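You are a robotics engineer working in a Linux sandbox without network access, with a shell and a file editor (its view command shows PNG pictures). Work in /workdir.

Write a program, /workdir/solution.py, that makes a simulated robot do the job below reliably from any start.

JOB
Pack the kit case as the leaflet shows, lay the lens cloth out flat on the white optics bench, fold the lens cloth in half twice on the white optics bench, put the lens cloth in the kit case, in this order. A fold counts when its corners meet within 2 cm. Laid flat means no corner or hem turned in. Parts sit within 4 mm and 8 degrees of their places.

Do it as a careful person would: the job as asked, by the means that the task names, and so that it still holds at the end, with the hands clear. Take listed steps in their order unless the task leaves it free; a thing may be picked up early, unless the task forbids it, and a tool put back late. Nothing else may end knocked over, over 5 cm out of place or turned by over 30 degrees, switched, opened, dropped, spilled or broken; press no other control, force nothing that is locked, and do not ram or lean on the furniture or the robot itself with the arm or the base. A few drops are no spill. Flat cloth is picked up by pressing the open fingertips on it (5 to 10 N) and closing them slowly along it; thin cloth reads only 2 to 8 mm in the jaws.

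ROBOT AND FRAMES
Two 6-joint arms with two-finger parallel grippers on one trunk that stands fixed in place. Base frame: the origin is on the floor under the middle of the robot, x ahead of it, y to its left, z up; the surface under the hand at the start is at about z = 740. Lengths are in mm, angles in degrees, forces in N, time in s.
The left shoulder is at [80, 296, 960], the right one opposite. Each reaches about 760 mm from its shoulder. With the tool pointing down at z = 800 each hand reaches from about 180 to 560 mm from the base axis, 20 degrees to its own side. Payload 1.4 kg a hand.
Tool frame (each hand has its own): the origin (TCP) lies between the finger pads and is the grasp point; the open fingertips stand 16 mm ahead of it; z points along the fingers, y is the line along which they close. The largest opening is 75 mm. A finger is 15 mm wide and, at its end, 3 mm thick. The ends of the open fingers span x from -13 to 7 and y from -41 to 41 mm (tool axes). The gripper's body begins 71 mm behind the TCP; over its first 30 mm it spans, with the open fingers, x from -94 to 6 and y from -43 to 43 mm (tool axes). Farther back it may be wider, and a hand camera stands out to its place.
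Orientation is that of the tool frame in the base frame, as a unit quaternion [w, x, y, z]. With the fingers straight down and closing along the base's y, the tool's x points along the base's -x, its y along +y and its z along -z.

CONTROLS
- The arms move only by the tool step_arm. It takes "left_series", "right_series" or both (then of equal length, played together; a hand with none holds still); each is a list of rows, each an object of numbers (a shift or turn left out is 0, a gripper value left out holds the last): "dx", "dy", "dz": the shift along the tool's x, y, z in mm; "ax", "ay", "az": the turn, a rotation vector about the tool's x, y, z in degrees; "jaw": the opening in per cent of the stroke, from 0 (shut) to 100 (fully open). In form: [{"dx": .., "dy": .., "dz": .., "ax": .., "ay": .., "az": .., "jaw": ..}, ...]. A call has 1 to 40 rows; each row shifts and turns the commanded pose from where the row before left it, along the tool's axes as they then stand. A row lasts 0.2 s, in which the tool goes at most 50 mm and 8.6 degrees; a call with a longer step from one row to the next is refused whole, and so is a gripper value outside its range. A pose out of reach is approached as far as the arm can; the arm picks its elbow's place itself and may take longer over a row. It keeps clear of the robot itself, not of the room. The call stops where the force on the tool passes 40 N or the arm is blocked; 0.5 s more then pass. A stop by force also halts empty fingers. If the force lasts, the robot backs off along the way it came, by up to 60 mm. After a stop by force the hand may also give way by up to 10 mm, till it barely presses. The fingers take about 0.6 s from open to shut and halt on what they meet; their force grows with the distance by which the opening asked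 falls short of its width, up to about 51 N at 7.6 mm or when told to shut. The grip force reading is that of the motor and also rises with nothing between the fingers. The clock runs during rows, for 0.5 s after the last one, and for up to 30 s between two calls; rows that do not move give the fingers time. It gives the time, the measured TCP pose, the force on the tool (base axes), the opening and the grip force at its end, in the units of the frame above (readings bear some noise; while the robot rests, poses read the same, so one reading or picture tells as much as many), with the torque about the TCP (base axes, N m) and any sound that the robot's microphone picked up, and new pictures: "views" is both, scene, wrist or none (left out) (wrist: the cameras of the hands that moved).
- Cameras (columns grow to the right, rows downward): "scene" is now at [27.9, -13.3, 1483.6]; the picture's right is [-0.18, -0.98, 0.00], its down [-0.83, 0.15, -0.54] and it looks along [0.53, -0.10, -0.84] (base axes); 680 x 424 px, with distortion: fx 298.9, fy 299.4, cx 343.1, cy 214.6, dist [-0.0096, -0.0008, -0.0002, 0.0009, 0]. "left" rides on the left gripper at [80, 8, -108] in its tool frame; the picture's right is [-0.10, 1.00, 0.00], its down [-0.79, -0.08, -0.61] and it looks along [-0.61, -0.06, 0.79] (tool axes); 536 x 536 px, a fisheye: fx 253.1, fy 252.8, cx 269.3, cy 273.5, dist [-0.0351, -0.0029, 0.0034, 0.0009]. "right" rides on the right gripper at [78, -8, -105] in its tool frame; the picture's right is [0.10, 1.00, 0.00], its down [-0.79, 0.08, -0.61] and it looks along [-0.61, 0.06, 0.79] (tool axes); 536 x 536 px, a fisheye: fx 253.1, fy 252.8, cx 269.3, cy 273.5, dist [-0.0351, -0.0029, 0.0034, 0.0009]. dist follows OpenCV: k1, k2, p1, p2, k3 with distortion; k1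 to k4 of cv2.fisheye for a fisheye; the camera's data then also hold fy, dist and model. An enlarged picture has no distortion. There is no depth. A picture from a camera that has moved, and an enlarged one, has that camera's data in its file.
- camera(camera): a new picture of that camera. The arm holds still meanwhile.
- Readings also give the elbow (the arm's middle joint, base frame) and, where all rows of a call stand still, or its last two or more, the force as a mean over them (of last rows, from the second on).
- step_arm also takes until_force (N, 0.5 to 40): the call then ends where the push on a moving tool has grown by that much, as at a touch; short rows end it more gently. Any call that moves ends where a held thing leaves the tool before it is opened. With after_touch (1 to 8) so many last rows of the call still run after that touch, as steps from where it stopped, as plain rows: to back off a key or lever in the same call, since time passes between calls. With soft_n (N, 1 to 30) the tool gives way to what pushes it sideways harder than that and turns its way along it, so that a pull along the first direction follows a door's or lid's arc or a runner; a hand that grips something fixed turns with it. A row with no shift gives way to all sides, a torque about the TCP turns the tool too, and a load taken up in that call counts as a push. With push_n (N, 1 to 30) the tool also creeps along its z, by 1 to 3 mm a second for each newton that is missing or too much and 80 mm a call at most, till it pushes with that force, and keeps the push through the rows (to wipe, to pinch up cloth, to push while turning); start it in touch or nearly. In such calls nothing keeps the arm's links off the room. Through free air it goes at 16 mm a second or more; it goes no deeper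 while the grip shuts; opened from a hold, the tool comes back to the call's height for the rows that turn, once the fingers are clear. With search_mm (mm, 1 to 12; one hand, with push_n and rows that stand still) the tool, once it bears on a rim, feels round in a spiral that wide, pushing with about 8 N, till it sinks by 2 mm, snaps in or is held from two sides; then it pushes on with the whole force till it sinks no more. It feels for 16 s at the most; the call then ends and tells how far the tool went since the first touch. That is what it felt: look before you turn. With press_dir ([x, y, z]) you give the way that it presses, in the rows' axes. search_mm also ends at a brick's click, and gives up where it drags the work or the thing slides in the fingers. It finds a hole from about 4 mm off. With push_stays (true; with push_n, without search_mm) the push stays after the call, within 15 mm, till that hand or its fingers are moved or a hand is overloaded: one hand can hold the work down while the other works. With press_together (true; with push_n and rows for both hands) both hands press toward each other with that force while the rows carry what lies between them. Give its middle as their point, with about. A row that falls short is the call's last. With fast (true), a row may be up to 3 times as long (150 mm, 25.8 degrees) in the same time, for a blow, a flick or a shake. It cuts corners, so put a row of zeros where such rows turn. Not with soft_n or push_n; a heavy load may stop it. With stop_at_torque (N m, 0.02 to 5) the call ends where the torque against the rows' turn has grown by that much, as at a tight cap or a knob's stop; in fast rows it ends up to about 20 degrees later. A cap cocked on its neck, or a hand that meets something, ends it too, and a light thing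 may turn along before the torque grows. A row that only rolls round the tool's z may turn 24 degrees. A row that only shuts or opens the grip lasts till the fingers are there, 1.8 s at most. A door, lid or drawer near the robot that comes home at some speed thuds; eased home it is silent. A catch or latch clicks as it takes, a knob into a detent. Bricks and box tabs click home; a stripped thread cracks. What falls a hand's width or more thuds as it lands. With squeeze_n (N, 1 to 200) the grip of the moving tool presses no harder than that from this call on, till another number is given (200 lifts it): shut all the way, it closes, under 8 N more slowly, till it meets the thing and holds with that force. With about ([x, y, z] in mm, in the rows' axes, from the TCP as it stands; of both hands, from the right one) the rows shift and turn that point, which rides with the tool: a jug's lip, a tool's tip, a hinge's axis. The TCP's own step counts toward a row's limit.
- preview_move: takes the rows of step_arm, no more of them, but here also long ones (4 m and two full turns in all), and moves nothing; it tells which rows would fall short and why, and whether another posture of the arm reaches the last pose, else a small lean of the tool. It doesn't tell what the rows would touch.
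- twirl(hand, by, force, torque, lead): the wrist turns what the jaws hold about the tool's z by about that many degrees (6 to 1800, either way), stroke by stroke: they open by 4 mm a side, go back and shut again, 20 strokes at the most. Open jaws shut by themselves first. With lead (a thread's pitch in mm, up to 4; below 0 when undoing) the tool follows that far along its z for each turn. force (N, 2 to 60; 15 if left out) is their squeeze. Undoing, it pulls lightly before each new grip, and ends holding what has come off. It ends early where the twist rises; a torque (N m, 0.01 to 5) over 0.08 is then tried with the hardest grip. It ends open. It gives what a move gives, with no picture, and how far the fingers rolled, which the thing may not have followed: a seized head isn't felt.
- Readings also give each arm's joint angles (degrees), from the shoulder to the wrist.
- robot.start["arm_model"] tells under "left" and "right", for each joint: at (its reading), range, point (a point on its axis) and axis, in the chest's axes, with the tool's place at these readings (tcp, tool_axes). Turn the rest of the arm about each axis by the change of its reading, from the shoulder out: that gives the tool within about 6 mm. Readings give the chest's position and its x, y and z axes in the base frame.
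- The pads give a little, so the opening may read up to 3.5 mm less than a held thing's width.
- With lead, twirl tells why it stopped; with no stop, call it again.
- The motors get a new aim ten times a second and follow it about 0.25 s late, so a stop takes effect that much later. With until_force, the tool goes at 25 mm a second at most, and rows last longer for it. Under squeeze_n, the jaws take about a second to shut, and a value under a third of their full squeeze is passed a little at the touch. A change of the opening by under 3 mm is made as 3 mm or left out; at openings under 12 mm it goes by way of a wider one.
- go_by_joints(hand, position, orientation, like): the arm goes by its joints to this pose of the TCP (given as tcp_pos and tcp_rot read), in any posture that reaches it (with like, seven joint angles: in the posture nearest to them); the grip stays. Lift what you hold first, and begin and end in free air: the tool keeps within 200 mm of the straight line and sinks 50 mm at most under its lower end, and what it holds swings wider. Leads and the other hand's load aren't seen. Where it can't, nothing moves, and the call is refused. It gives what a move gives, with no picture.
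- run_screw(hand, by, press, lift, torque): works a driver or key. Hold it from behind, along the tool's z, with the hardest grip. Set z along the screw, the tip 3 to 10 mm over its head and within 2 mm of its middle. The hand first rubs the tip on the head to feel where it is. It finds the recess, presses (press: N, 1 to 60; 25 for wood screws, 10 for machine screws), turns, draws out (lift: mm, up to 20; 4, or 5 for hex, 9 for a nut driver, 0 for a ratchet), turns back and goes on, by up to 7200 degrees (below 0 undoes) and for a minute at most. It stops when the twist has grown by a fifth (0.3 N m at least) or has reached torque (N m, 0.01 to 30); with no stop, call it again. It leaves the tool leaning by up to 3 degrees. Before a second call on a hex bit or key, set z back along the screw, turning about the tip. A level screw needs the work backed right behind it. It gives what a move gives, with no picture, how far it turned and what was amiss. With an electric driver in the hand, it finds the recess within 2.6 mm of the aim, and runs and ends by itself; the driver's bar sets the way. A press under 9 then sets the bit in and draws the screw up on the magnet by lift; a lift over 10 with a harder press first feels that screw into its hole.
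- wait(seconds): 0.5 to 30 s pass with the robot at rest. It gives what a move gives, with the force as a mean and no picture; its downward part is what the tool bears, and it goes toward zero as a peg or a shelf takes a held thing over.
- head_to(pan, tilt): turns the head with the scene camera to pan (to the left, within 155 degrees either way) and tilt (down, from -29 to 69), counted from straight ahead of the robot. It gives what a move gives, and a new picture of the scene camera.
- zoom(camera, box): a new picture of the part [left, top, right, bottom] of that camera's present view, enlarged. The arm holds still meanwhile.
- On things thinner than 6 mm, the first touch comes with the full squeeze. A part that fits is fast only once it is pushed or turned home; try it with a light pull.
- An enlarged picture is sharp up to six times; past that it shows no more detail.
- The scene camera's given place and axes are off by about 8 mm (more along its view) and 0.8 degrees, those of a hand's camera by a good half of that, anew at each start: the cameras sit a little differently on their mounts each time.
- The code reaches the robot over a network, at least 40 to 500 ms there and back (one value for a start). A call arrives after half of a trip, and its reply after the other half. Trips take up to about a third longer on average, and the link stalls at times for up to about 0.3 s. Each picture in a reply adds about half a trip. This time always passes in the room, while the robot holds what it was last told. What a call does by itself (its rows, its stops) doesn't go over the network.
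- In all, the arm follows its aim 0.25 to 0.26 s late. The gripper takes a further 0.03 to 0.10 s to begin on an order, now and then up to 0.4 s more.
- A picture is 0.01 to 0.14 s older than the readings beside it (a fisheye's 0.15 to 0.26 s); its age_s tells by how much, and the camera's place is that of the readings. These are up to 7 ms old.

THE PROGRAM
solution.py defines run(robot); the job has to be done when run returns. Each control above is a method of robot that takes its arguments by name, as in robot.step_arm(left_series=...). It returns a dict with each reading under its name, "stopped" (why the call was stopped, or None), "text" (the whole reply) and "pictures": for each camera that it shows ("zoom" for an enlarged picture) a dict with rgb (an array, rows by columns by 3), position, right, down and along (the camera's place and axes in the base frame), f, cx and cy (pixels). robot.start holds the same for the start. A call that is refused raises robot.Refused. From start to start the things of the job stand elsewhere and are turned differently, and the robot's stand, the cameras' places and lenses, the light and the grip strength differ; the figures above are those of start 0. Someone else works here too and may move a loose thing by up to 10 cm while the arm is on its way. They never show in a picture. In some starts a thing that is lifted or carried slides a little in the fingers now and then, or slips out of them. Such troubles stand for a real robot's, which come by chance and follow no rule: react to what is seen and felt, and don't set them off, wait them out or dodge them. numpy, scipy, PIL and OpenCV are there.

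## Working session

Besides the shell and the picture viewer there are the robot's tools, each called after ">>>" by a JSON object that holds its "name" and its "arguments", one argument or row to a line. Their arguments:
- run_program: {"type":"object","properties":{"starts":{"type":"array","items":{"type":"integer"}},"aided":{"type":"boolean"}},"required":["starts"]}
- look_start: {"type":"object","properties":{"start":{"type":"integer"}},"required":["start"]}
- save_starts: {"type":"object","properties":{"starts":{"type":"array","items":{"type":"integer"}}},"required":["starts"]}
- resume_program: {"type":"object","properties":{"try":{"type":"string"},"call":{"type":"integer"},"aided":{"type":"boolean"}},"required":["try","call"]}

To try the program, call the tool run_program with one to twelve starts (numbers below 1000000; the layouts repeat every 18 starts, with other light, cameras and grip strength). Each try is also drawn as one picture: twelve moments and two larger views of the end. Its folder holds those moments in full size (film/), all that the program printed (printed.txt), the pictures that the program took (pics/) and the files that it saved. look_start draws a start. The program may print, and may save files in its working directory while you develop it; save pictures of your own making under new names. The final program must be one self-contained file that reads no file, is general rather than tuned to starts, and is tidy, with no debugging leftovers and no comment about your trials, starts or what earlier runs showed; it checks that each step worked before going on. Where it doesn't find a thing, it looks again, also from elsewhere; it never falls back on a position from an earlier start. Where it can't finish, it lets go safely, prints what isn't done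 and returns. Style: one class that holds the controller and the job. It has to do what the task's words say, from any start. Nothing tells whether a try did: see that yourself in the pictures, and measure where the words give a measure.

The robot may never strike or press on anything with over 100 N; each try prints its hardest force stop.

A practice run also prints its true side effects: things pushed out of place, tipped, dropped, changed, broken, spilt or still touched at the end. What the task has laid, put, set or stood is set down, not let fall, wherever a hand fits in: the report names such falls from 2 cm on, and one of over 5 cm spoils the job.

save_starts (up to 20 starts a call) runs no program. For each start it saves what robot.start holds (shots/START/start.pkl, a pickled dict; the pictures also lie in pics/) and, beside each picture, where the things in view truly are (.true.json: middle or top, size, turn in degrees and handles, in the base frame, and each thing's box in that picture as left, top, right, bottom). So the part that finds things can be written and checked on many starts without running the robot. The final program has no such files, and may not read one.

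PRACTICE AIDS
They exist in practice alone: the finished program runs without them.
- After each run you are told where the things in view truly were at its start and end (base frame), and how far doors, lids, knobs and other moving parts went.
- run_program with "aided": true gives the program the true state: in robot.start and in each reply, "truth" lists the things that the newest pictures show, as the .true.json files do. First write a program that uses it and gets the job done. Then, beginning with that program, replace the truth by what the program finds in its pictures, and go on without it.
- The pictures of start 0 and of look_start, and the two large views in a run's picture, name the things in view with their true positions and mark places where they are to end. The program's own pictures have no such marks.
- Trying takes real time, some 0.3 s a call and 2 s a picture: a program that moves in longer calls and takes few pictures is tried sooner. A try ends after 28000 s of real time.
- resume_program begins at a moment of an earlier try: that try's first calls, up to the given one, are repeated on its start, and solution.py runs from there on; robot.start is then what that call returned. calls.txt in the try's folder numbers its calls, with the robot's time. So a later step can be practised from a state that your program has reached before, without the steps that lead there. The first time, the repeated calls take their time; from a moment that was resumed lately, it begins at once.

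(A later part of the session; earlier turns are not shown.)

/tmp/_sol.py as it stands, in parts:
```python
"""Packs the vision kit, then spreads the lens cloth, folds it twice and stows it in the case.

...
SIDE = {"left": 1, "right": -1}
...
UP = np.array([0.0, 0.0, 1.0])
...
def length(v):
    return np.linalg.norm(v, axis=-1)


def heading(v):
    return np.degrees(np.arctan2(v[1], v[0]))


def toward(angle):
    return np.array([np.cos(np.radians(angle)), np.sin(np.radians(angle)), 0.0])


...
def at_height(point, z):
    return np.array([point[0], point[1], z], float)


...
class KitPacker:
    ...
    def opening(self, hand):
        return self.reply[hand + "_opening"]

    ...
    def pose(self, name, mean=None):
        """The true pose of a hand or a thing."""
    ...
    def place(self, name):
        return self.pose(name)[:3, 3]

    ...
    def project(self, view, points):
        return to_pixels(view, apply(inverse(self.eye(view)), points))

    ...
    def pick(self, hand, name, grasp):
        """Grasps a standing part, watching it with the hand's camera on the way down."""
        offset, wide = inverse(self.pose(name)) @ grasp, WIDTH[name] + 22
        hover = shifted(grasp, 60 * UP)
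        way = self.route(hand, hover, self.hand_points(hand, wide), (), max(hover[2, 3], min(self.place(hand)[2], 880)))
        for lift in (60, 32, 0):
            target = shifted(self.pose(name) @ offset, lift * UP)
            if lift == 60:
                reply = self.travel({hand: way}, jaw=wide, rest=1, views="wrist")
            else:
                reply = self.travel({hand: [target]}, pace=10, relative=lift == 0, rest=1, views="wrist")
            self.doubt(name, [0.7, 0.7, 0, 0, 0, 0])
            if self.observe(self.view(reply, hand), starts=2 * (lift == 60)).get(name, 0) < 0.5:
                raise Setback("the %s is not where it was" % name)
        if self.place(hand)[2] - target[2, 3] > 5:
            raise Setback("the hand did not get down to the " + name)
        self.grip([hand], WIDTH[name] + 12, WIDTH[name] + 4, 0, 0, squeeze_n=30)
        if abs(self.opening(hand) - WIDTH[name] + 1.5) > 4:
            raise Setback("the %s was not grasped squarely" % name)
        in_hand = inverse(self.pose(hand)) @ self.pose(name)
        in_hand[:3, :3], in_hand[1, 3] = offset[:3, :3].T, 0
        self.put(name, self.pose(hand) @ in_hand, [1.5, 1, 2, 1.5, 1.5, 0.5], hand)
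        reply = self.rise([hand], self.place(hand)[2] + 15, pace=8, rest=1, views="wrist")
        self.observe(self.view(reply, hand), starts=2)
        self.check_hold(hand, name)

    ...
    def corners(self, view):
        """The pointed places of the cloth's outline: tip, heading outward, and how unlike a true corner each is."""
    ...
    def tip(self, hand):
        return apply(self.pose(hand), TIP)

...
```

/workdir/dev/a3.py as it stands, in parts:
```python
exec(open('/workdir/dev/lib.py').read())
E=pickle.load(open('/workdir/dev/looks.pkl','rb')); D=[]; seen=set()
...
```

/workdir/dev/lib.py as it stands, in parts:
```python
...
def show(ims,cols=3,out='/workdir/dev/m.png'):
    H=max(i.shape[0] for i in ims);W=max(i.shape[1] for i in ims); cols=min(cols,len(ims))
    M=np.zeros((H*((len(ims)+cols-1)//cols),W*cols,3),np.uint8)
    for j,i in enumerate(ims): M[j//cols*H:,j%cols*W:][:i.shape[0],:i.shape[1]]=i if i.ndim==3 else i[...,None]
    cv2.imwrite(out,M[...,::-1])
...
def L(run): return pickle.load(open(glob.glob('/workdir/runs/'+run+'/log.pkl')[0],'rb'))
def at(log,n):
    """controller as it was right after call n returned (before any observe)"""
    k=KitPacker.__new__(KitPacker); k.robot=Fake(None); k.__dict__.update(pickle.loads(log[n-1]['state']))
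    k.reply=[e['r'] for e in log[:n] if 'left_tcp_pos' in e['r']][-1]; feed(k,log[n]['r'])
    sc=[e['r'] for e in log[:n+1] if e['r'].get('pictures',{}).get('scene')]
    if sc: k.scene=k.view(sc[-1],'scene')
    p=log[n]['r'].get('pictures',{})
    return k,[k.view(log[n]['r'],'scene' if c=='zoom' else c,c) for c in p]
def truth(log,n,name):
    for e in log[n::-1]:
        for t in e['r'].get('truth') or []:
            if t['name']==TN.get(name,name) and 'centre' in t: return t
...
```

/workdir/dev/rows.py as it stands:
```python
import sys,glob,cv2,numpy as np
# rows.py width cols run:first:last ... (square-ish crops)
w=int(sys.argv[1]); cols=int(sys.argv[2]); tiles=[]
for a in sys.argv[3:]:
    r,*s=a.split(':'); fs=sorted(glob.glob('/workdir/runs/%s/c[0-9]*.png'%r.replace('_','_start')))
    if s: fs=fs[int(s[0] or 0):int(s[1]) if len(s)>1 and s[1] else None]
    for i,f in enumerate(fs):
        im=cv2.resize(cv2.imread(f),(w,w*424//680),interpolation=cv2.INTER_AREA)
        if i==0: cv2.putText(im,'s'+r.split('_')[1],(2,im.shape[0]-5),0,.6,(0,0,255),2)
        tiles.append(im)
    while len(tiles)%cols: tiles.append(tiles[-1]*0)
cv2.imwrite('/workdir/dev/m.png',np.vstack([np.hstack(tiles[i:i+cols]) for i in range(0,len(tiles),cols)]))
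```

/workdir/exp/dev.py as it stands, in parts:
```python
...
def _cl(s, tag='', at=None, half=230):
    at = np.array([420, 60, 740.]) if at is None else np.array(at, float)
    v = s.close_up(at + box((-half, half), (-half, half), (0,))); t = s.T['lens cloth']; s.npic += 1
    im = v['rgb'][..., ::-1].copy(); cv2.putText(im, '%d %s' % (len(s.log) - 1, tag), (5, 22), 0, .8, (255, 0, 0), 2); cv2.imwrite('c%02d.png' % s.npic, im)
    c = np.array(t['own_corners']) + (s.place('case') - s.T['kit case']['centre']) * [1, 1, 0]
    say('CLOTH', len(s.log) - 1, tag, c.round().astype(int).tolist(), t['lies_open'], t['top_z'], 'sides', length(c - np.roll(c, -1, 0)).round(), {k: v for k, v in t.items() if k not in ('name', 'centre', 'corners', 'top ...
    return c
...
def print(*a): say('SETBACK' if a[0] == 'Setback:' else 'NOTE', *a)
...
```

```bash
cd /workdir; cat > dev/f1.py <<'E'
exec(open('/workdir/dev/lib.py').read())
for a in sys.argv[1:]:
    r,n=a.split(':'); n=int(n); l=L(r.replace('_','_start'))
    W=[i for i in range(n-14,n) if l[i].get('args',{}).get('views')=='wrist']; w=W[-1]
    p=max(i for i in range(n) if 'squeeze_n' in l[i].get('args',{}))
    k,_=at(l,w); off=(k.place('case')-truth(l,w,'case')['centre'])*[1,1,0]; C=lambda i:np.array(truth(l,i,'lens cloth')['own_corners'])+off
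    ah=heading(k.tip('left')-k.tip('right'))-90; out=''
    for h,s in SIDE.items():
        R=np.array([toward(ah),s*toward(ah+90),UP]); c0=C(W[-4]); k0,_=at(l,p); top=np.argmin(length(c0-k0.tip(h))); c=C(w); bot=[i for i in np.argsort(length(c-k.tip(h))) if i!=top][0]; e=C(n)
        f=lambda v:'%3d %3d %3d'%tuple((R@v).round())
        out+=' | %s op%.1f tab %s bot %s end %s z%2d'%(h[0],k.opening(h),f(c[top]-k.tip(h)),f(c[bot]-at_height(k.tip(h),740)),f(e[top]-e[bot])[:7],e[top][2]-740)
    print('%-10s ah%3d'%(a[4:],ah),out)
E
python3 dev/f1.py 065_0:247 065_2:146 065_2:229 065_5:233 065_6:170 065_12:174 065_16:177 065_17:218 065_25:173 065_25:244 065_21:189 065_29:163 065_29:279
```

```text
0:247      ah -1  | l op2.0 tab   1   4   1 bot  12  13  10 end -10  -8 z11 | r op2.0 tab  -1  14   9 bot  16   8   1 end   2   1 z 9
2:146      ah  0  | l op1.7 tab  19  13  -4 bot  46   7   1 end  -7   3 z 8 | r op2.0 tab   3  18   8 bot  26  28   1 end   4  -9 z 9
2:229      ah  2  | l op1.7 tab   9   8  -1 bot  29   6   1 end  -5  -1 z 7 | r op1.4 tab   4  -2   3 bot  18  16   1 end   0 -10 z12
5:233      ah  4  | l op2.0 tab  -2   7  -1 bot  17  -9   8 end  -7  19 z 7 | r op2.0 tab  -3   3  -4 bot   8  20   3 end   5 -21 z13
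6:170      ah  1  | l op6.1 tab   1  11   8 bot  19  13   1 end  23  -6 z 9 | r op1.5 tab   0   4  10 bot  23   2   3 end  11   5 z 1
12:174     ah  3  | l op1.7 tab  -4   5  -3 bot  20  -2   1 end -12   7 z 8 | r op1.0 tab  -4  14  -3 bot  11  16   1 end  -7  -3 z 9
16:177     ah  3  | l op1.6 tab   2   5   1 bot  15   9   1 end   7  -6 z 6 | r op1.8 tab   0  12   7 bot  36   7   3 end  -9  10 z 6
17:218     ah  4  | l op1.8 tab -16   2   4 bot   0  -4  10 end  -4   7 z 8 | r op1.4 tab -10   6   8 bot  29   7   1 end   1  -4 z 1
25:173     ah  4  | l op2.3 tab   0  11  -3 bot  18  15   3 end   2  -4 z17 | r op1.6 tab   0   7  10 bot  11  14   1 end  11  -4 z 4
25:244     ah  2  | l op1.8 tab   1  14   6 bot   9  17   1 end   7  -4 z 3 | r op2.1 tab  -2   2  -2 bot  20  12   5 end  -6 -13 z19Traceback (most recent call last):
  File "/workdir/dev/f1.py", line 9, in <module>
    R=np.array([toward(ah),s*toward(ah+90),UP]); c0=C(W[-4]); k0,_=at(l,p); top=np.argmin(length(c0-k0.tip(h))); c=C(w); bot=[i for i in np.argsort(length(c-k.tip(h))) if i!=top][0]; e=C(n)
                                                      ~^^^^
IndexError: list index out of range
```

```bash
cd /workdir; cat > dev/a5.py <<'E'
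exec(open('/workdir/dev/lib.py').read())
for a in sys.argv[1:]:
    r,n=a.split(':'); n=int(n); l=L(r.replace('_','_start')); w=n-6
    p=max(i for i in range(n) if 'squeeze_n' in l[i].get('args',{}))
    k,_=at(l,w); off=(k.place('case')-truth(l,w,'case')['centre'])*[1,1,0]; C=lambda i:np.array(truth(l,i,'lens cloth')['own_corners'])+off
    out=''
    for h,s in SIDE.items():
        R=np.diag([1,s,1]); e=C(n); top=np.argmin(length(e-k.tip(h))); f=lambda v:'%3d %3d %3d'%tuple((R@v).round())
        out+=' | %s op%.1f z%d tilt%2d end %s'%(h[0],k.opening(h),k.tip(h)[2]-740,np.degrees(np.arcsin(k.pose(h)[0,2])),f(e[top]-at_height(k.tip(h),740)))
    print('%-8s'%a[4:],'w%d'%length(k.tip('left')-k.tip('right')),out)
E
python3 dev/a5.py 065_0:234 065_2:133 065_2:209 065_5:213 065_12:161 065_16:164 065_17:205 065_25:160 065_25:231 065_21:170 065_29:259
cat > dev/a6.py <<'E'
exec(open('/workdir/dev/lib.py').read())
ims=[]
for a in ['065_2:146','065_6:170','065_12:174','065_17:218']:
    r,n=a.split(':'); n=int(n); l=L(r.replace('_','_start')); W=[i for i in range(n-14,n) if l[i].get('args',{}).get('views')=='wrist']
    for j in (0,1):
      for w in W[-3:]:
        k,vs=at(l,w); v=vs[j]; im=v['rgb'].copy()
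        for c in k.corners(v): cv2.circle(im,tuple(k.project(v,c.tip).astype(int).tolist()),4,(0,255,0),1)
        ims.append(cv2.resize(im[90:450,88:448],(260,260),interpolation=cv2.INTER_AREA))
show(ims,6)
E
python3 dev/a6.py
```

```text
0:234    w272  | l op1.0 z217 tilt15 end  75  12   1 | r op1.7 z222 tilt 2 end  63  -5   1
2:133    w266  | l op1.4 z216 tilt12 end  58   0  13 | r op1.4 z215 tilt 2 end  65  21   9
2:209    w265  | l op2.0 z219 tilt12 end  87  25   3 | r op2.0 z216 tilt 2 end  66  -3   5
5:213    w266  | l op1.9 z216 tilt14 end  85   5   4 | r op1.9 z217 tilt 3 end  95  20   5
12:161   w265  | l op1.0 z215 tilt 7 end  67  -8   1 | r op1.7 z217 tilt 4 end  91  36   1
16:164   w186  | l op1.9 z219 tilt 2 end  30  80   1 | r op1.8 z216 tilt 2 end  39  28   2
17:205   w270  | l op1.8 z217 tilt20 end  45  16   2 | r op1.8 z216 tilt 2 end  45   6   5
25:160   w263  | l op1.3 z218 tilt10 end  43 -13   1 | r op1.6 z217 tilt 2 end  72  38   7
25:231   w275  | l op1.8 z217 tilt10 end  63  11   5 | r op2.1 z219 tilt 2 end  54   0   1
21:170   w265  | l op2.1 z217 tilt12 end  67  16   1 | r op1.7 z218 tilt 1 end  74   4   1
29:259   w283  | l op1.2 z213 tilt21 end  68  -1   1 | r op1.8 z217 tilt 2 end  70   6   2
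```

View /workdir/dev/m.png

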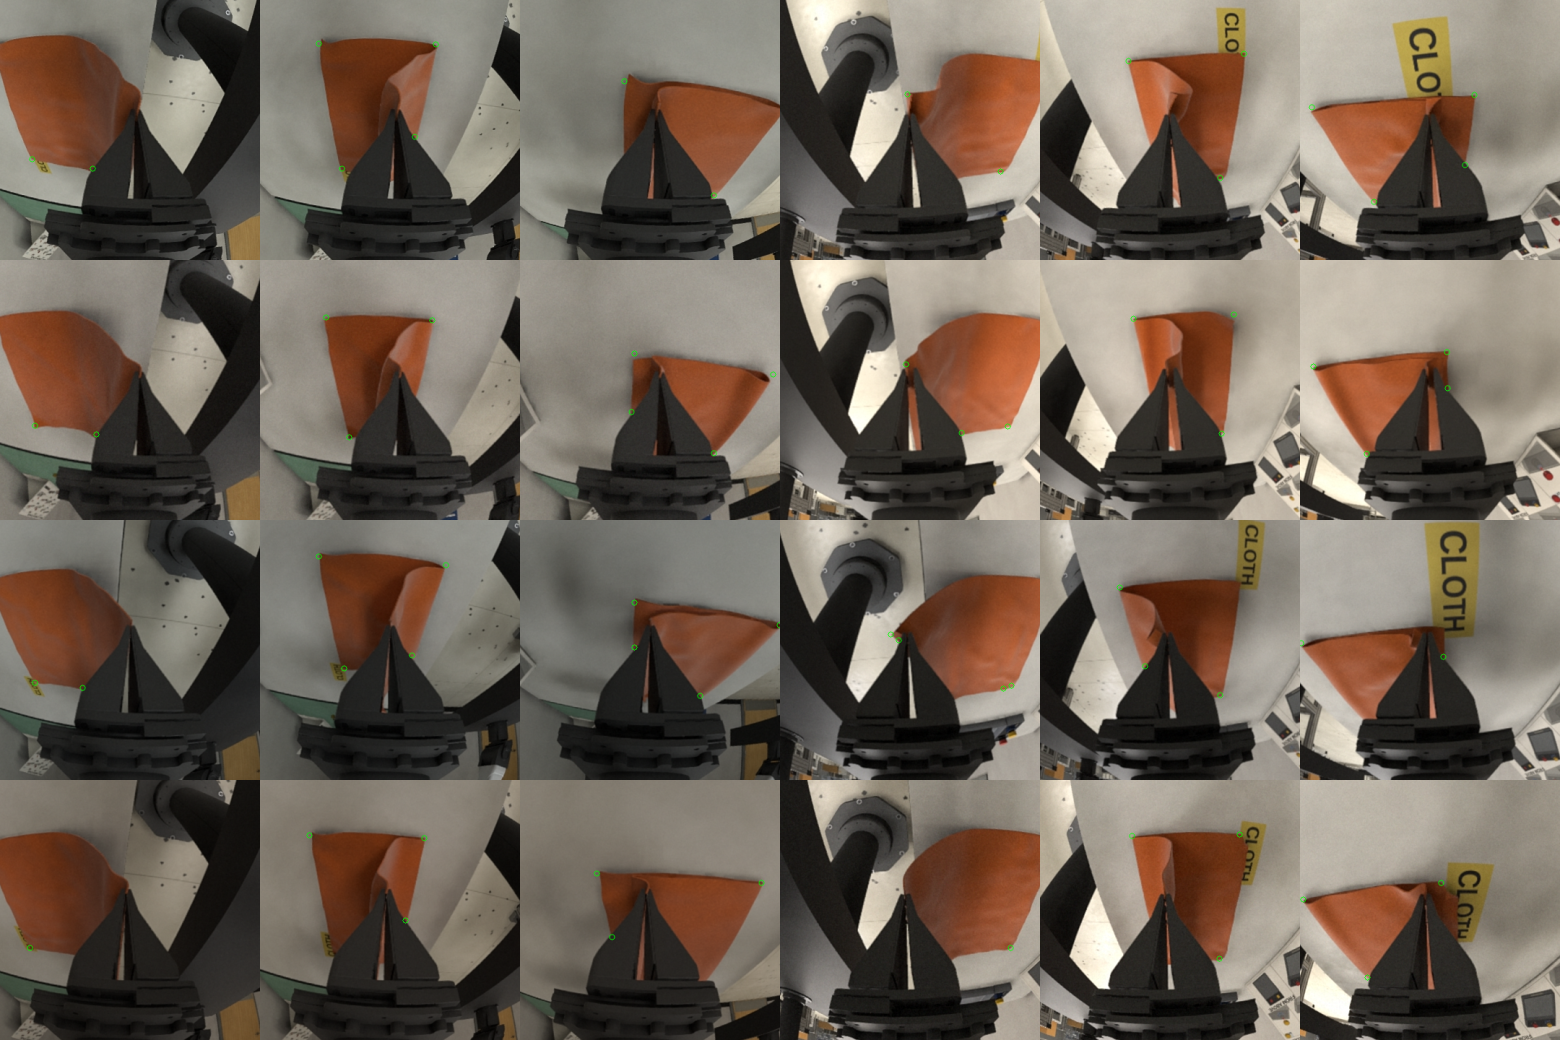

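```bash
cd /workdir; sed -i 's/w=n-6/w=n-5/' dev/a5.py; python3 dev/a5.py 065_0:234 065_2:133 065_2:209 065_5:213 065_12:161 065_16:164 065_17:205 065_25:160 065_25:231 065_21:170 065_29:259; python3 dev/rows.py 300 5 057_4:1:6 059_4:1:6 060_4:1:6
```

```text
0:234    w272  | l op1.0 z46 tilt 2 end  31  16   9 | r op1.7 z53 tilt 7 end  35   3   2
2:133    w266  | l op1.4 z42 tilt 2 end  33  11   1 | r op1.4 z44 tilt 7 end  34  18   1
2:209    w266  | l op2.0 z45 tilt 2 end  58   5   1 | r op2.0 z44 tilt 7 end  34  21   1
5:213    w264  | l op1.9 z43 tilt 2 end  30   2   9 | r op1.9 z49 tilt 9 end  53  12   2
12:161   w265  | l op1.0 z44 tilt 6 end  38   5   3 | r op1.7 z52 tilt14 end  56  17   1
16:164   w187  | l op1.9 z39 tilt 2 end  24  90   1 | r op1.8 z43 tilt11 end  32  12   3
17:205   w272  | l op1.8 z42 tilt 2 end  11   1  11 | r op1.8 z44 tilt 8 end  19  10   1
25:160   w258  | l op1.3 z45 tilt 7 end  18  10   3 | r op1.6 z47 tilt11 end  33  22   2
25:231   w269  | l op1.8 z46 tilt 7 end  36   3   2 | r op2.1 z51 tilt11 end  21  21   5
21:170   w264  | l op2.1 z43 tilt 2 end  30   4   8 | r op1.7 z45 tilt 5 end  43  12   1
29:259   w283  | l op1.2 z40 tilt 3 end  32  13   1 | r op1.8 z46 tilt 5 end  29 -20   1
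```

View /workdir/dev/m.png

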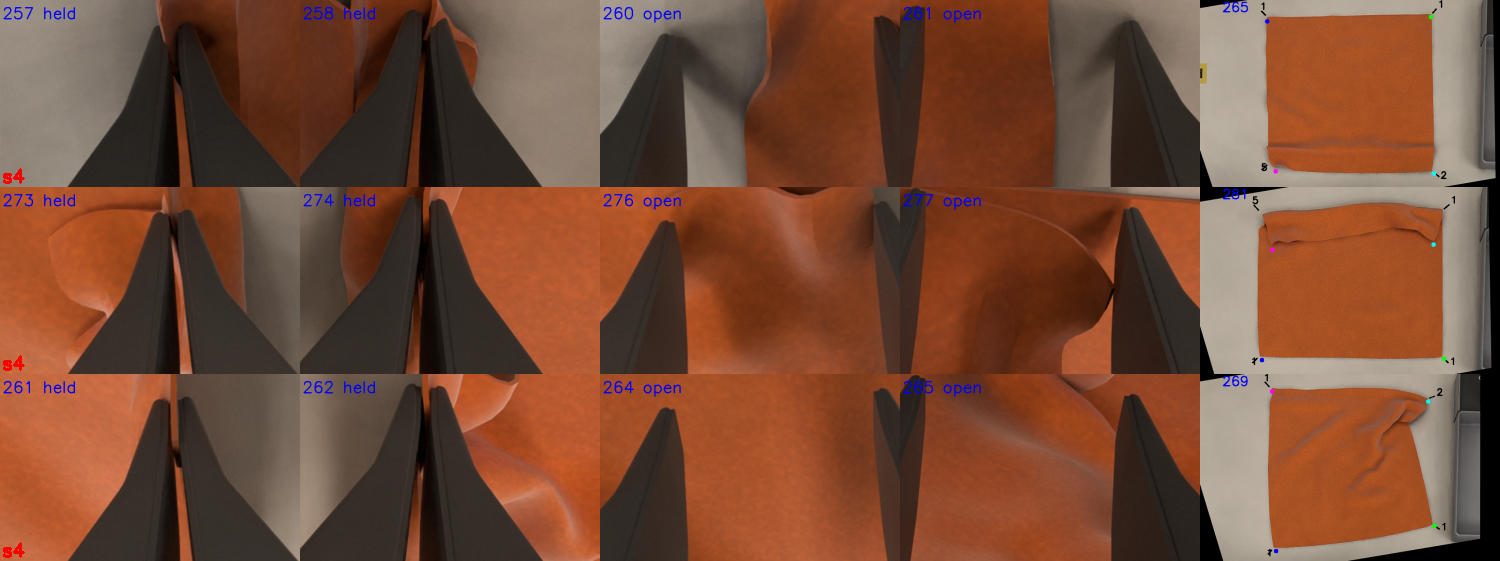

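```bash
cd /workdir; cat > dev/f1.py <<'E'
exec(open('/workdir/dev/lib.py').read())
for a in sys.argv[1:]:
    r,n=a.split(':'); n=int(n); l=L(r.replace('_','_start'))
    W=[i for i in range(n-14,n) if l[i].get('args',{}).get('views')=='wrist']; w=W[-1]
    p=max(i for i in range(n) if 'squeeze_n' in l[i].get('args',{}))
    k,vs=at(l,w); C=lambda i:np.array(truth(l,i,'lens cloth')['own_corners']); k1,v1=at(l,W[-2]); k0,v0=at(l,W[-4]); kp,_=at(l,p); kq,_=at(l,p-1)
    ah=heading(k.tip('left')-k.tip('right'))-90
    for j,(h,s) in enumerate(SIDE.items()):
        R=np.array([toward(ah),s*toward(ah+90),UP]); c0=C(W[-4]); top=np.argmin(length(c0-kp.tip(h))); c=C(w); bot=[i for i in np.argsort(length(c-k.tip(h))) if i!=top][0]; e=C(n)
        f=lambda v:'%3d %3d %3d'%tuple((R@v).round()); er=lambda k,v,c:min((x.tip-c for x in k.corners(v)),key=length)*[1,1,0]
        e0,e1,e2=er(k0,v0[j],c0[top]),er(k1,v1[j],C(W[-2])[bot]),er(k,vs[j],c[bot])
        print('%-7s'%a[4:],h[0],'op%.1f'%k.opening(h),'err',f(e0)[:7],'|',f(e1)[:7],'|',f(e2)[:7],' pre',f(c0[top]+e0-kq.tip(h))[:7],'shut',f(c0[top]+e0-kp.tip(h))[:7],' tab1',f(C(W[-2])[top]+e2-k1.tip(h)),' tab',f(c[top]+e2-k.tip(h)),' botmove',f(c[bot]-C(W[-2])[bot])[:7],f(e[bot]-c[bot])[:7],' bot',f(c[bot]+e2-k.tip(h))[:7],'z%d'%(k.tip(h)[2]-740),' land',f(e[top]+e2-at_height(k.tip(h),740)))
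E
python3 dev/f1.py 065_0:247 065_2:146 065_2:229 065_5:233 065_6:170 065_12:174 065_16:177 065_17:218 065_25:173 065_25:244 065_29:163 065_29:279
```

```text
0:247   l op2.0 err 287   4 |  -2  -5 | -138 -1  pre 301  17 shut 278  16  tab1 -136 -108   0  tab -136 -107   1  botmove   5   0  11   7  bot -124 -9 z13  land -123 -100  11
0:247   r op2.0 err  -2  -1 |  -9  -3 |  -5 -28  pre   1   4 shut -17   4  tab1  -4 -272   8  tab  -4 -272   9  botmove   1   0   2  -7  bot  13 -27 z18  land  17 -285   9
2:146   l op1.7 err   6 -48 |   1  -3 | -148 -9  pre  -4 -36 shut -11 -41  tab1 -143 -85  -3  tab -139 -89  -4  botmove  18  -5   2   0  bot -112 -9 z12  land -117 -93   8
2:146   r op2.0 err   0 -29 |  -1 -14 | -131 -1  pre -11 -26 shut -24 -26  tab1 -140 -92   8  tab -138 -90   8  botmove  13   2   0  -1  bot -115 -8 z11  land -111 -90   9
2:229   l op1.7 err -28 -29 | -151 -1 |   2 -28  pre -36 -28 shut -46 -28  tab1  -1 -284  -1  tab  -1 -287  -1  botmove   3   0   1  -1  bot  19 -28 z12  land  15 -290   7
2:229   r op1.4 err   6 -34 |  -3  -9 | -146 -9  pre  -6 -24 shut -17 -21  tab1 -153 -88   3  tab -153 -87   3  botmove   3   0  -4   2  bot -138 -7 z14  land -142 -78  12
5:233   l op2.0 err -15 -57 |  -8  -3 | -159 -7  pre  -2 -38 shut -17 -40  tab1 -145 -59  -2  tab -145 -60  -1  botmove   1  -5   1   1  bot -125 -7 z9  land -132 -56   7
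5:233   r op2.0 err -13 -22 | -28   3 | -156 -8  pre   0 -17 shut -22 -13  tab1 -141 -91  -2  tab -142 -91  -4  botmove   2   1   0   2  bot -131 -7 z17  land -126 -92  13
6:170   l op6.1 err 162 -38 |   3  27 | -143 -1  pre 170 -26 shut 150 -23  tab1 -139 -108   8  tab -137 -108   8  botmove   6   8   0   0  bot -119 -1 z10  land -96 -111   9
6:170   r op1.5 err 251  55 | -14   1 | -152 -1  pre 256  65 shut 238  64  tab1 -148 -105   9  tab -147 -106  10  botmove   5  -2   0   0  bot -124 -1 z16  land -113 -103   1
12:174  l op1.7 err   8 -52 |   2   8 | -132 -3  pre   3 -40 shut -10 -46  tab1 -147 -27  -3  tab -147 -27  -3  botmove   2   0   0  -1  bot -122 -3 z9  land -134 -29   8
12:174  r op1.0 err 287  -4 |   4 -20 |  11 -26  pre 278  11 shut 255  14  tab1   0 -249  -1  tab  -3 -247  -3  botmove   4   0  -1   1  bot  11 -24 z22  land   4 -247   9
16:177  l op1.6 err  52 -78 |  11 -15 |  32 -21  pre  33 -58 shut  23 -61  tab1  17 -201  -1  tab  18 -203   1  botmove  -3   1  -1  -1  bot  31 -19 z10  land  36 -206   6
16:177  r op1.8 err  18 -49 |  14  -6 | -137 -1  pre  -6 -44 shut -20 -41  tab1 -154 -103   8  tab -153 -104   7  botmove  25   0  10  -5  bot -117 -1 z11  land -115 -105   6
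17:218  l op1.8 err -11 -31 | -121 -1 |  38 -21  pre -40 -28 shut -52 -28  tab1  14 -196   2  tab  15 -194   4  botmove  -4   2   7   5  bot  31 -20 z7  land  34 -187   8
17:218  r op1.4 err 187  26 |   7  17 | -132 -1  pre 167  21 shut 153  21  tab1 -149 -121   9  tab -149 -122   8  botmove  22  -4   2  -1  bot -110 -1 z13  land -106 -126   1
25:173  l op2.3 err 158   0 | -12 -10 | -14 -23  pre 155   9 shut 143  10  tab1  -5 -228  -3  tab  -5 -227  -3  botmove   3   0   1   1  bot  13 -22 z11  land  16 -227  17
25:173  r op1.6 err 178  -7 | -13  -6 |  -4 -24  pre 182  11 shut 168  13  tab1   5 -234  10  tab   5 -234  10  botmove   4  -2  -1   0  bot  17 -22 z16  land  27 -231   4
25:244  l op1.8 err 274 -30 | -12  -9 | -156 -6  pre 280 -20 shut 263 -17  tab1 -146 -49   7  tab -146 -49   6  botmove  -3   1   1  -1  bot -138 -4 z11  land -130 -51   3
25:244  r op2.1 err  -4 -33 | -15   1 | -18 -25  pre   4 -21 shut -18 -21  tab1 -10 -255   0  tab -10 -255  -2  botmove  12   0  -4   1  bot  11 -24 z16  land   1 -257  19
29:163  l op1.8 err   8 -23 |   4  -6 | -23 -28  pre   3  -7 shut -15  -7  tab1 -28 -272   2  tab -27 -272   2  botmove  13   1   1  -1  bot   2 -28 z11  land -16 -275   3
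29:163  r op2.0 err 290  -6 |   3  20 |  35 -28  pre 287   5 shut 271   6  tab1  23 -275  -7  tab  21 -276  -5  botmove   0  -1  -4   1  bot  30 -27 z12  land  29 -276  10
29:279  l op1.8 err  65 -11 |   4 -17 | -146 -1  pre  60   3 shut  43  -1  tab1 -151 -110  -1  tab -151 -111  -1  botmove  27   5   7  -8  bot -109 -1 z7  land -121 -123  14
29:279  r op1.0 err 282 -47 |   4   8 |  28 -16  pre 284 -43 shut 269 -42  tab1  19 -160  -7  tab  19 -163  -6  botmove  -4   0  -1   1  bot  38 -17 z12  land  46 -163  11
```

```bash
cd /workdir; sed -i "s/        R=np.array(\[toward(ah)/        j=[v['camera'] for v in vs].index(h); R=np.array([toward(ah)/; s/' tab1',f(C(W\[-2\])\[top\]+e2-k1.tip(h)),//" dev/f1.py; python3 dev/f1.py 065_0:247 065_2:146 065_2:229 065_5:233 065_6:170 065_12:174 065_16:177 065_17:218 065_25:173 065_25:244 065_29:163 065_29:279
```

```text
0:247   l op2.0 err  -9   1 |   4  -4 |  -2  -7  pre   5  14 shut -18  13  tab   1   0   1  botmove   5   0  11   7  bot  13   8 z13  land  14   7  11
0:247   r op2.0 err  -1   9 |  -2   9 |  -2   9  pre   3  15 shut -16  15  tab  -1  20   9  botmove   1   0   2  -7  bot  16  13 z18  land  19   7   9
2:146   l op1.7 err   4   2 |   1   9 |   2  11  pre  -5  14 shut -12  10  tab  10  19  -4  botmove  18  -5   2   0  bot  37  12 z12  land  32  15   8
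2:146   r op2.0 err   6 -13 |  12 -10 |  11 -10  pre  -5  14 shut -18  17  tab   3  14   8  botmove  13   2   0  -1  bot  26  24 z11  land  30  14   9
2:229   l op1.7 err   4   4 |   4   6 |   3  12  pre  -4  14 shut -14  16  tab   1  14  -1  botmove   3   0   1  -1  bot  21  13 z12  land  17  11   7
2:229   r op1.4 err   2   4 |   8  -4 |  12  -3  pre  -9  14 shut -21  17  tab   5   1   3  botmove   3   0  -4   2  bot  19  19 z14  land  16  11  12
5:233   l op2.0 err -11  -5 |  -5 -10 |  -6  -9  pre   2  14 shut -13  12  tab   8   3  -1  botmove   1  -5   1   1  bot  28 -13 z9  land  21   6   7
5:233   r op2.0 err -12   9 | -11   6 | -10   0  pre   1  14 shut -21  18  tab   3  -2  -4  botmove   2   1   0   2  bot  14  16 z17  land  19  -3  13
6:170   l op6.1 err  -3   2 |  -2   1 |  -9   2  pre   5  13 shut -15  16  tab  -3  12   8  botmove   6   8   0   0  bot  15  14 z10  land  38   8   9
6:170   r op1.5 err  -6   3 |  -6   4 |  -5   7  pre   0  13 shut -19  12  tab   0  12  10  botmove   5  -2   0   0  bot  23  10 z16  land  33  15   1
12:174  l op1.7 err   5   2 | -154  1 |   1 -28  pre  -1  14 shut -14   8  tab -13 -24  -3  botmove   2   0   0  -1  bot  11 -31 z9  land   0 -25   8
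12:174  r op1.0 err   9   0 |  12  -5 |  13  -6  pre  -1  15 shut -24  18  tab  -1   9  -3  botmove   4   0  -1   1  bot  14  11 z22  land   6   9   9
16:177  l op1.6 err  13  -5 |  14  -5 |  12  -2  pre  -6  15 shut -16  12  tab  -2  12   1  botmove  -3   1  -1  -1  bot  11  16 z10  land  17   9   6
16:177  r op1.8 err  16  10 |  19  13 |  20  14  pre  -8  15 shut -22  18  tab   4  17   7  botmove  25   0  10  -5  bot  40  12 z11  land  42  16   6
17:218  l op1.8 err  27 -14 |  21  -5 |  21  -7  pre  -2  15 shut -14  16  tab  -2  16   4  botmove  -4   2   7   5  bot  13  11 z7  land  16  24   8
17:218  r op1.4 err  16  19 |  18  22 |  17  24  pre  -5  15 shut -18  14  tab   1   8   8  botmove  22  -4   2  -1  bot  40  10 z13  land  43   5   1
25:173  l op2.3 err  -6   4 |  -8   1 |  -1   2  pre  -8  13 shut -20  14  tab   8  11  -3  botmove   3   0   1   1  bot  27  14 z11  land  29  11  17
25:173  r op1.6 err -12  -4 |  -7   1 |  -7   2  pre  -7  14 shut -21  16  tab   2  12  10  botmove   4  -2  -1   0  bot  14  19 z16  land  24  15   4
25:244  l op1.8 err  -6   3 |  -7   0 | -10   2  pre   0  13 shut -17  16  tab   0  13   6  botmove  -3   1   1  -1  bot   9  16 z11  land  16  11   3
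25:244  r op2.1 err  -9   1 |  -9   1 |  -7  -1  pre  -1  13 shut -24  13  tab   0   2  -2  botmove  12   0  -4   1  bot  22  13 z16  land  11   0  19
29:163  l op1.8 err   4  -3 |   5   2 |   5  -1  pre   0  13 shut -19  14  tab   1  12   2  botmove  13   1   1  -1  bot  30  -4 z11  land  12  10   3
29:163  r op2.0 err   6   3 |  13   9 |   7   4  pre   3  14 shut -13  15  tab  -7   8  -5  botmove   0  -1  -4   1  bot   2   9 z12  land   1   9  10
29:279  l op1.8 err   3   0 |   7  -7 |   4   2  pre  -2  14 shut -19   9  tab  -1   8  -1  botmove  27   5   7  -8  bot  41  19 z7  land  29  -4  14
29:279  r op1.0 err   2   8 |  18   1 |  18  -1  pre   4  12 shut -11  12  tab   9  -3  -6  botmove  -4   0  -1   1  bot  28 -15 z12  land  37  -3  11
```

```bash
cd /workdir; cat > dev/a7.py <<'E'
exec(open('/workdir/dev/lib.py').read())
for a in sys.argv[1:]:
    r,n=a.split(':'); n=int(n); l=L(r.replace('_','_start')); print(a)
    W=[i for i in range(n-14,n) if l[i].get('args',{}).get('views')=='wrist']
    for w in W[-4:]+[n]:
        k,vs=at(l,w); print(w,k.tip('left').round().astype(int),k.tip('right').round().astype(int),np.array(truth(l,w,'lens cloth')['own_corners']).astype(int).tolist())
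E
python3 dev/a7.py 065_16:177 065_29:279 065_2:146
```

```text
065_16:177
165 [322 265 800] [332  -2 801] [[590, 290, 741], [296, 284, 741], [304, -10, 742], [595, 1, 743]]
171 [291 242 850] [295 -34 847] [[503, 245, 741], [276, 259, 846], [278, -38, 854], [495, -46, 743]]
172 [415 232 846] [415 -46 846] [[491, 245, 741], [399, 247, 845], [398, -50, 854], [501, -47, 743]]
173 [490 228 751] [506 -49 752] [[488, 246, 741], [475, 241, 752], [490, -53, 759], [526, -46, 743]]
177 [254 519 964] [ 248 -515  963] [[487, 245, 741], [494, 239, 746], [528, -50, 746], [536, -40, 741]]
065_29:279
267 [282 235 794] [281 -38 799] [[282, -43, 742], [561, -21, 741], [568, 258, 741], [282, 245, 741]]
273 [270 243 844] [266 -38 850] [[258, -38, 843], [476, -13, 741], [486, 266, 741], [266, 250, 844]]
274 [390 258 841] [375 -23 847] [[366, -23, 840], [462, -10, 741], [497, 267, 741], [385, 265, 840]]
275 [486 256 748] [446 -22 753] [[438, -18, 747], [458, -9, 741], [524, 268, 741], [481, 263, 747]]
279 [252 520 960] [ 246 -525  964] [[465, -22, 751], [457, -10, 741], [530, 259, 741], [509, 247, 754]]
065_2:146
134 [277 227 798] [286 -36 798] [[565, -56, 741], [565, 240, 741], [268, 229, 753], [276, -59, 749]]
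140 [266 232 848] [270 -23 847] [[475, -64, 741], [493, 230, 741], [267, 248, 842], [264, -44, 855]]
141 [392 227 843] [389 -29 846] [[477, -65, 741], [488, 230, 741], [397, 239, 840], [380, -51, 854]]
142 [471 223 753] [474 -33 751] [[490, -67, 741], [506, 225, 741], [479, 231, 749], [467, -57, 759]]
146 [247 518 966] [ 250 -517  962] [[490, -66, 741], [508, 225, 741], [501, 228, 748], [494, -57, 749]]
```

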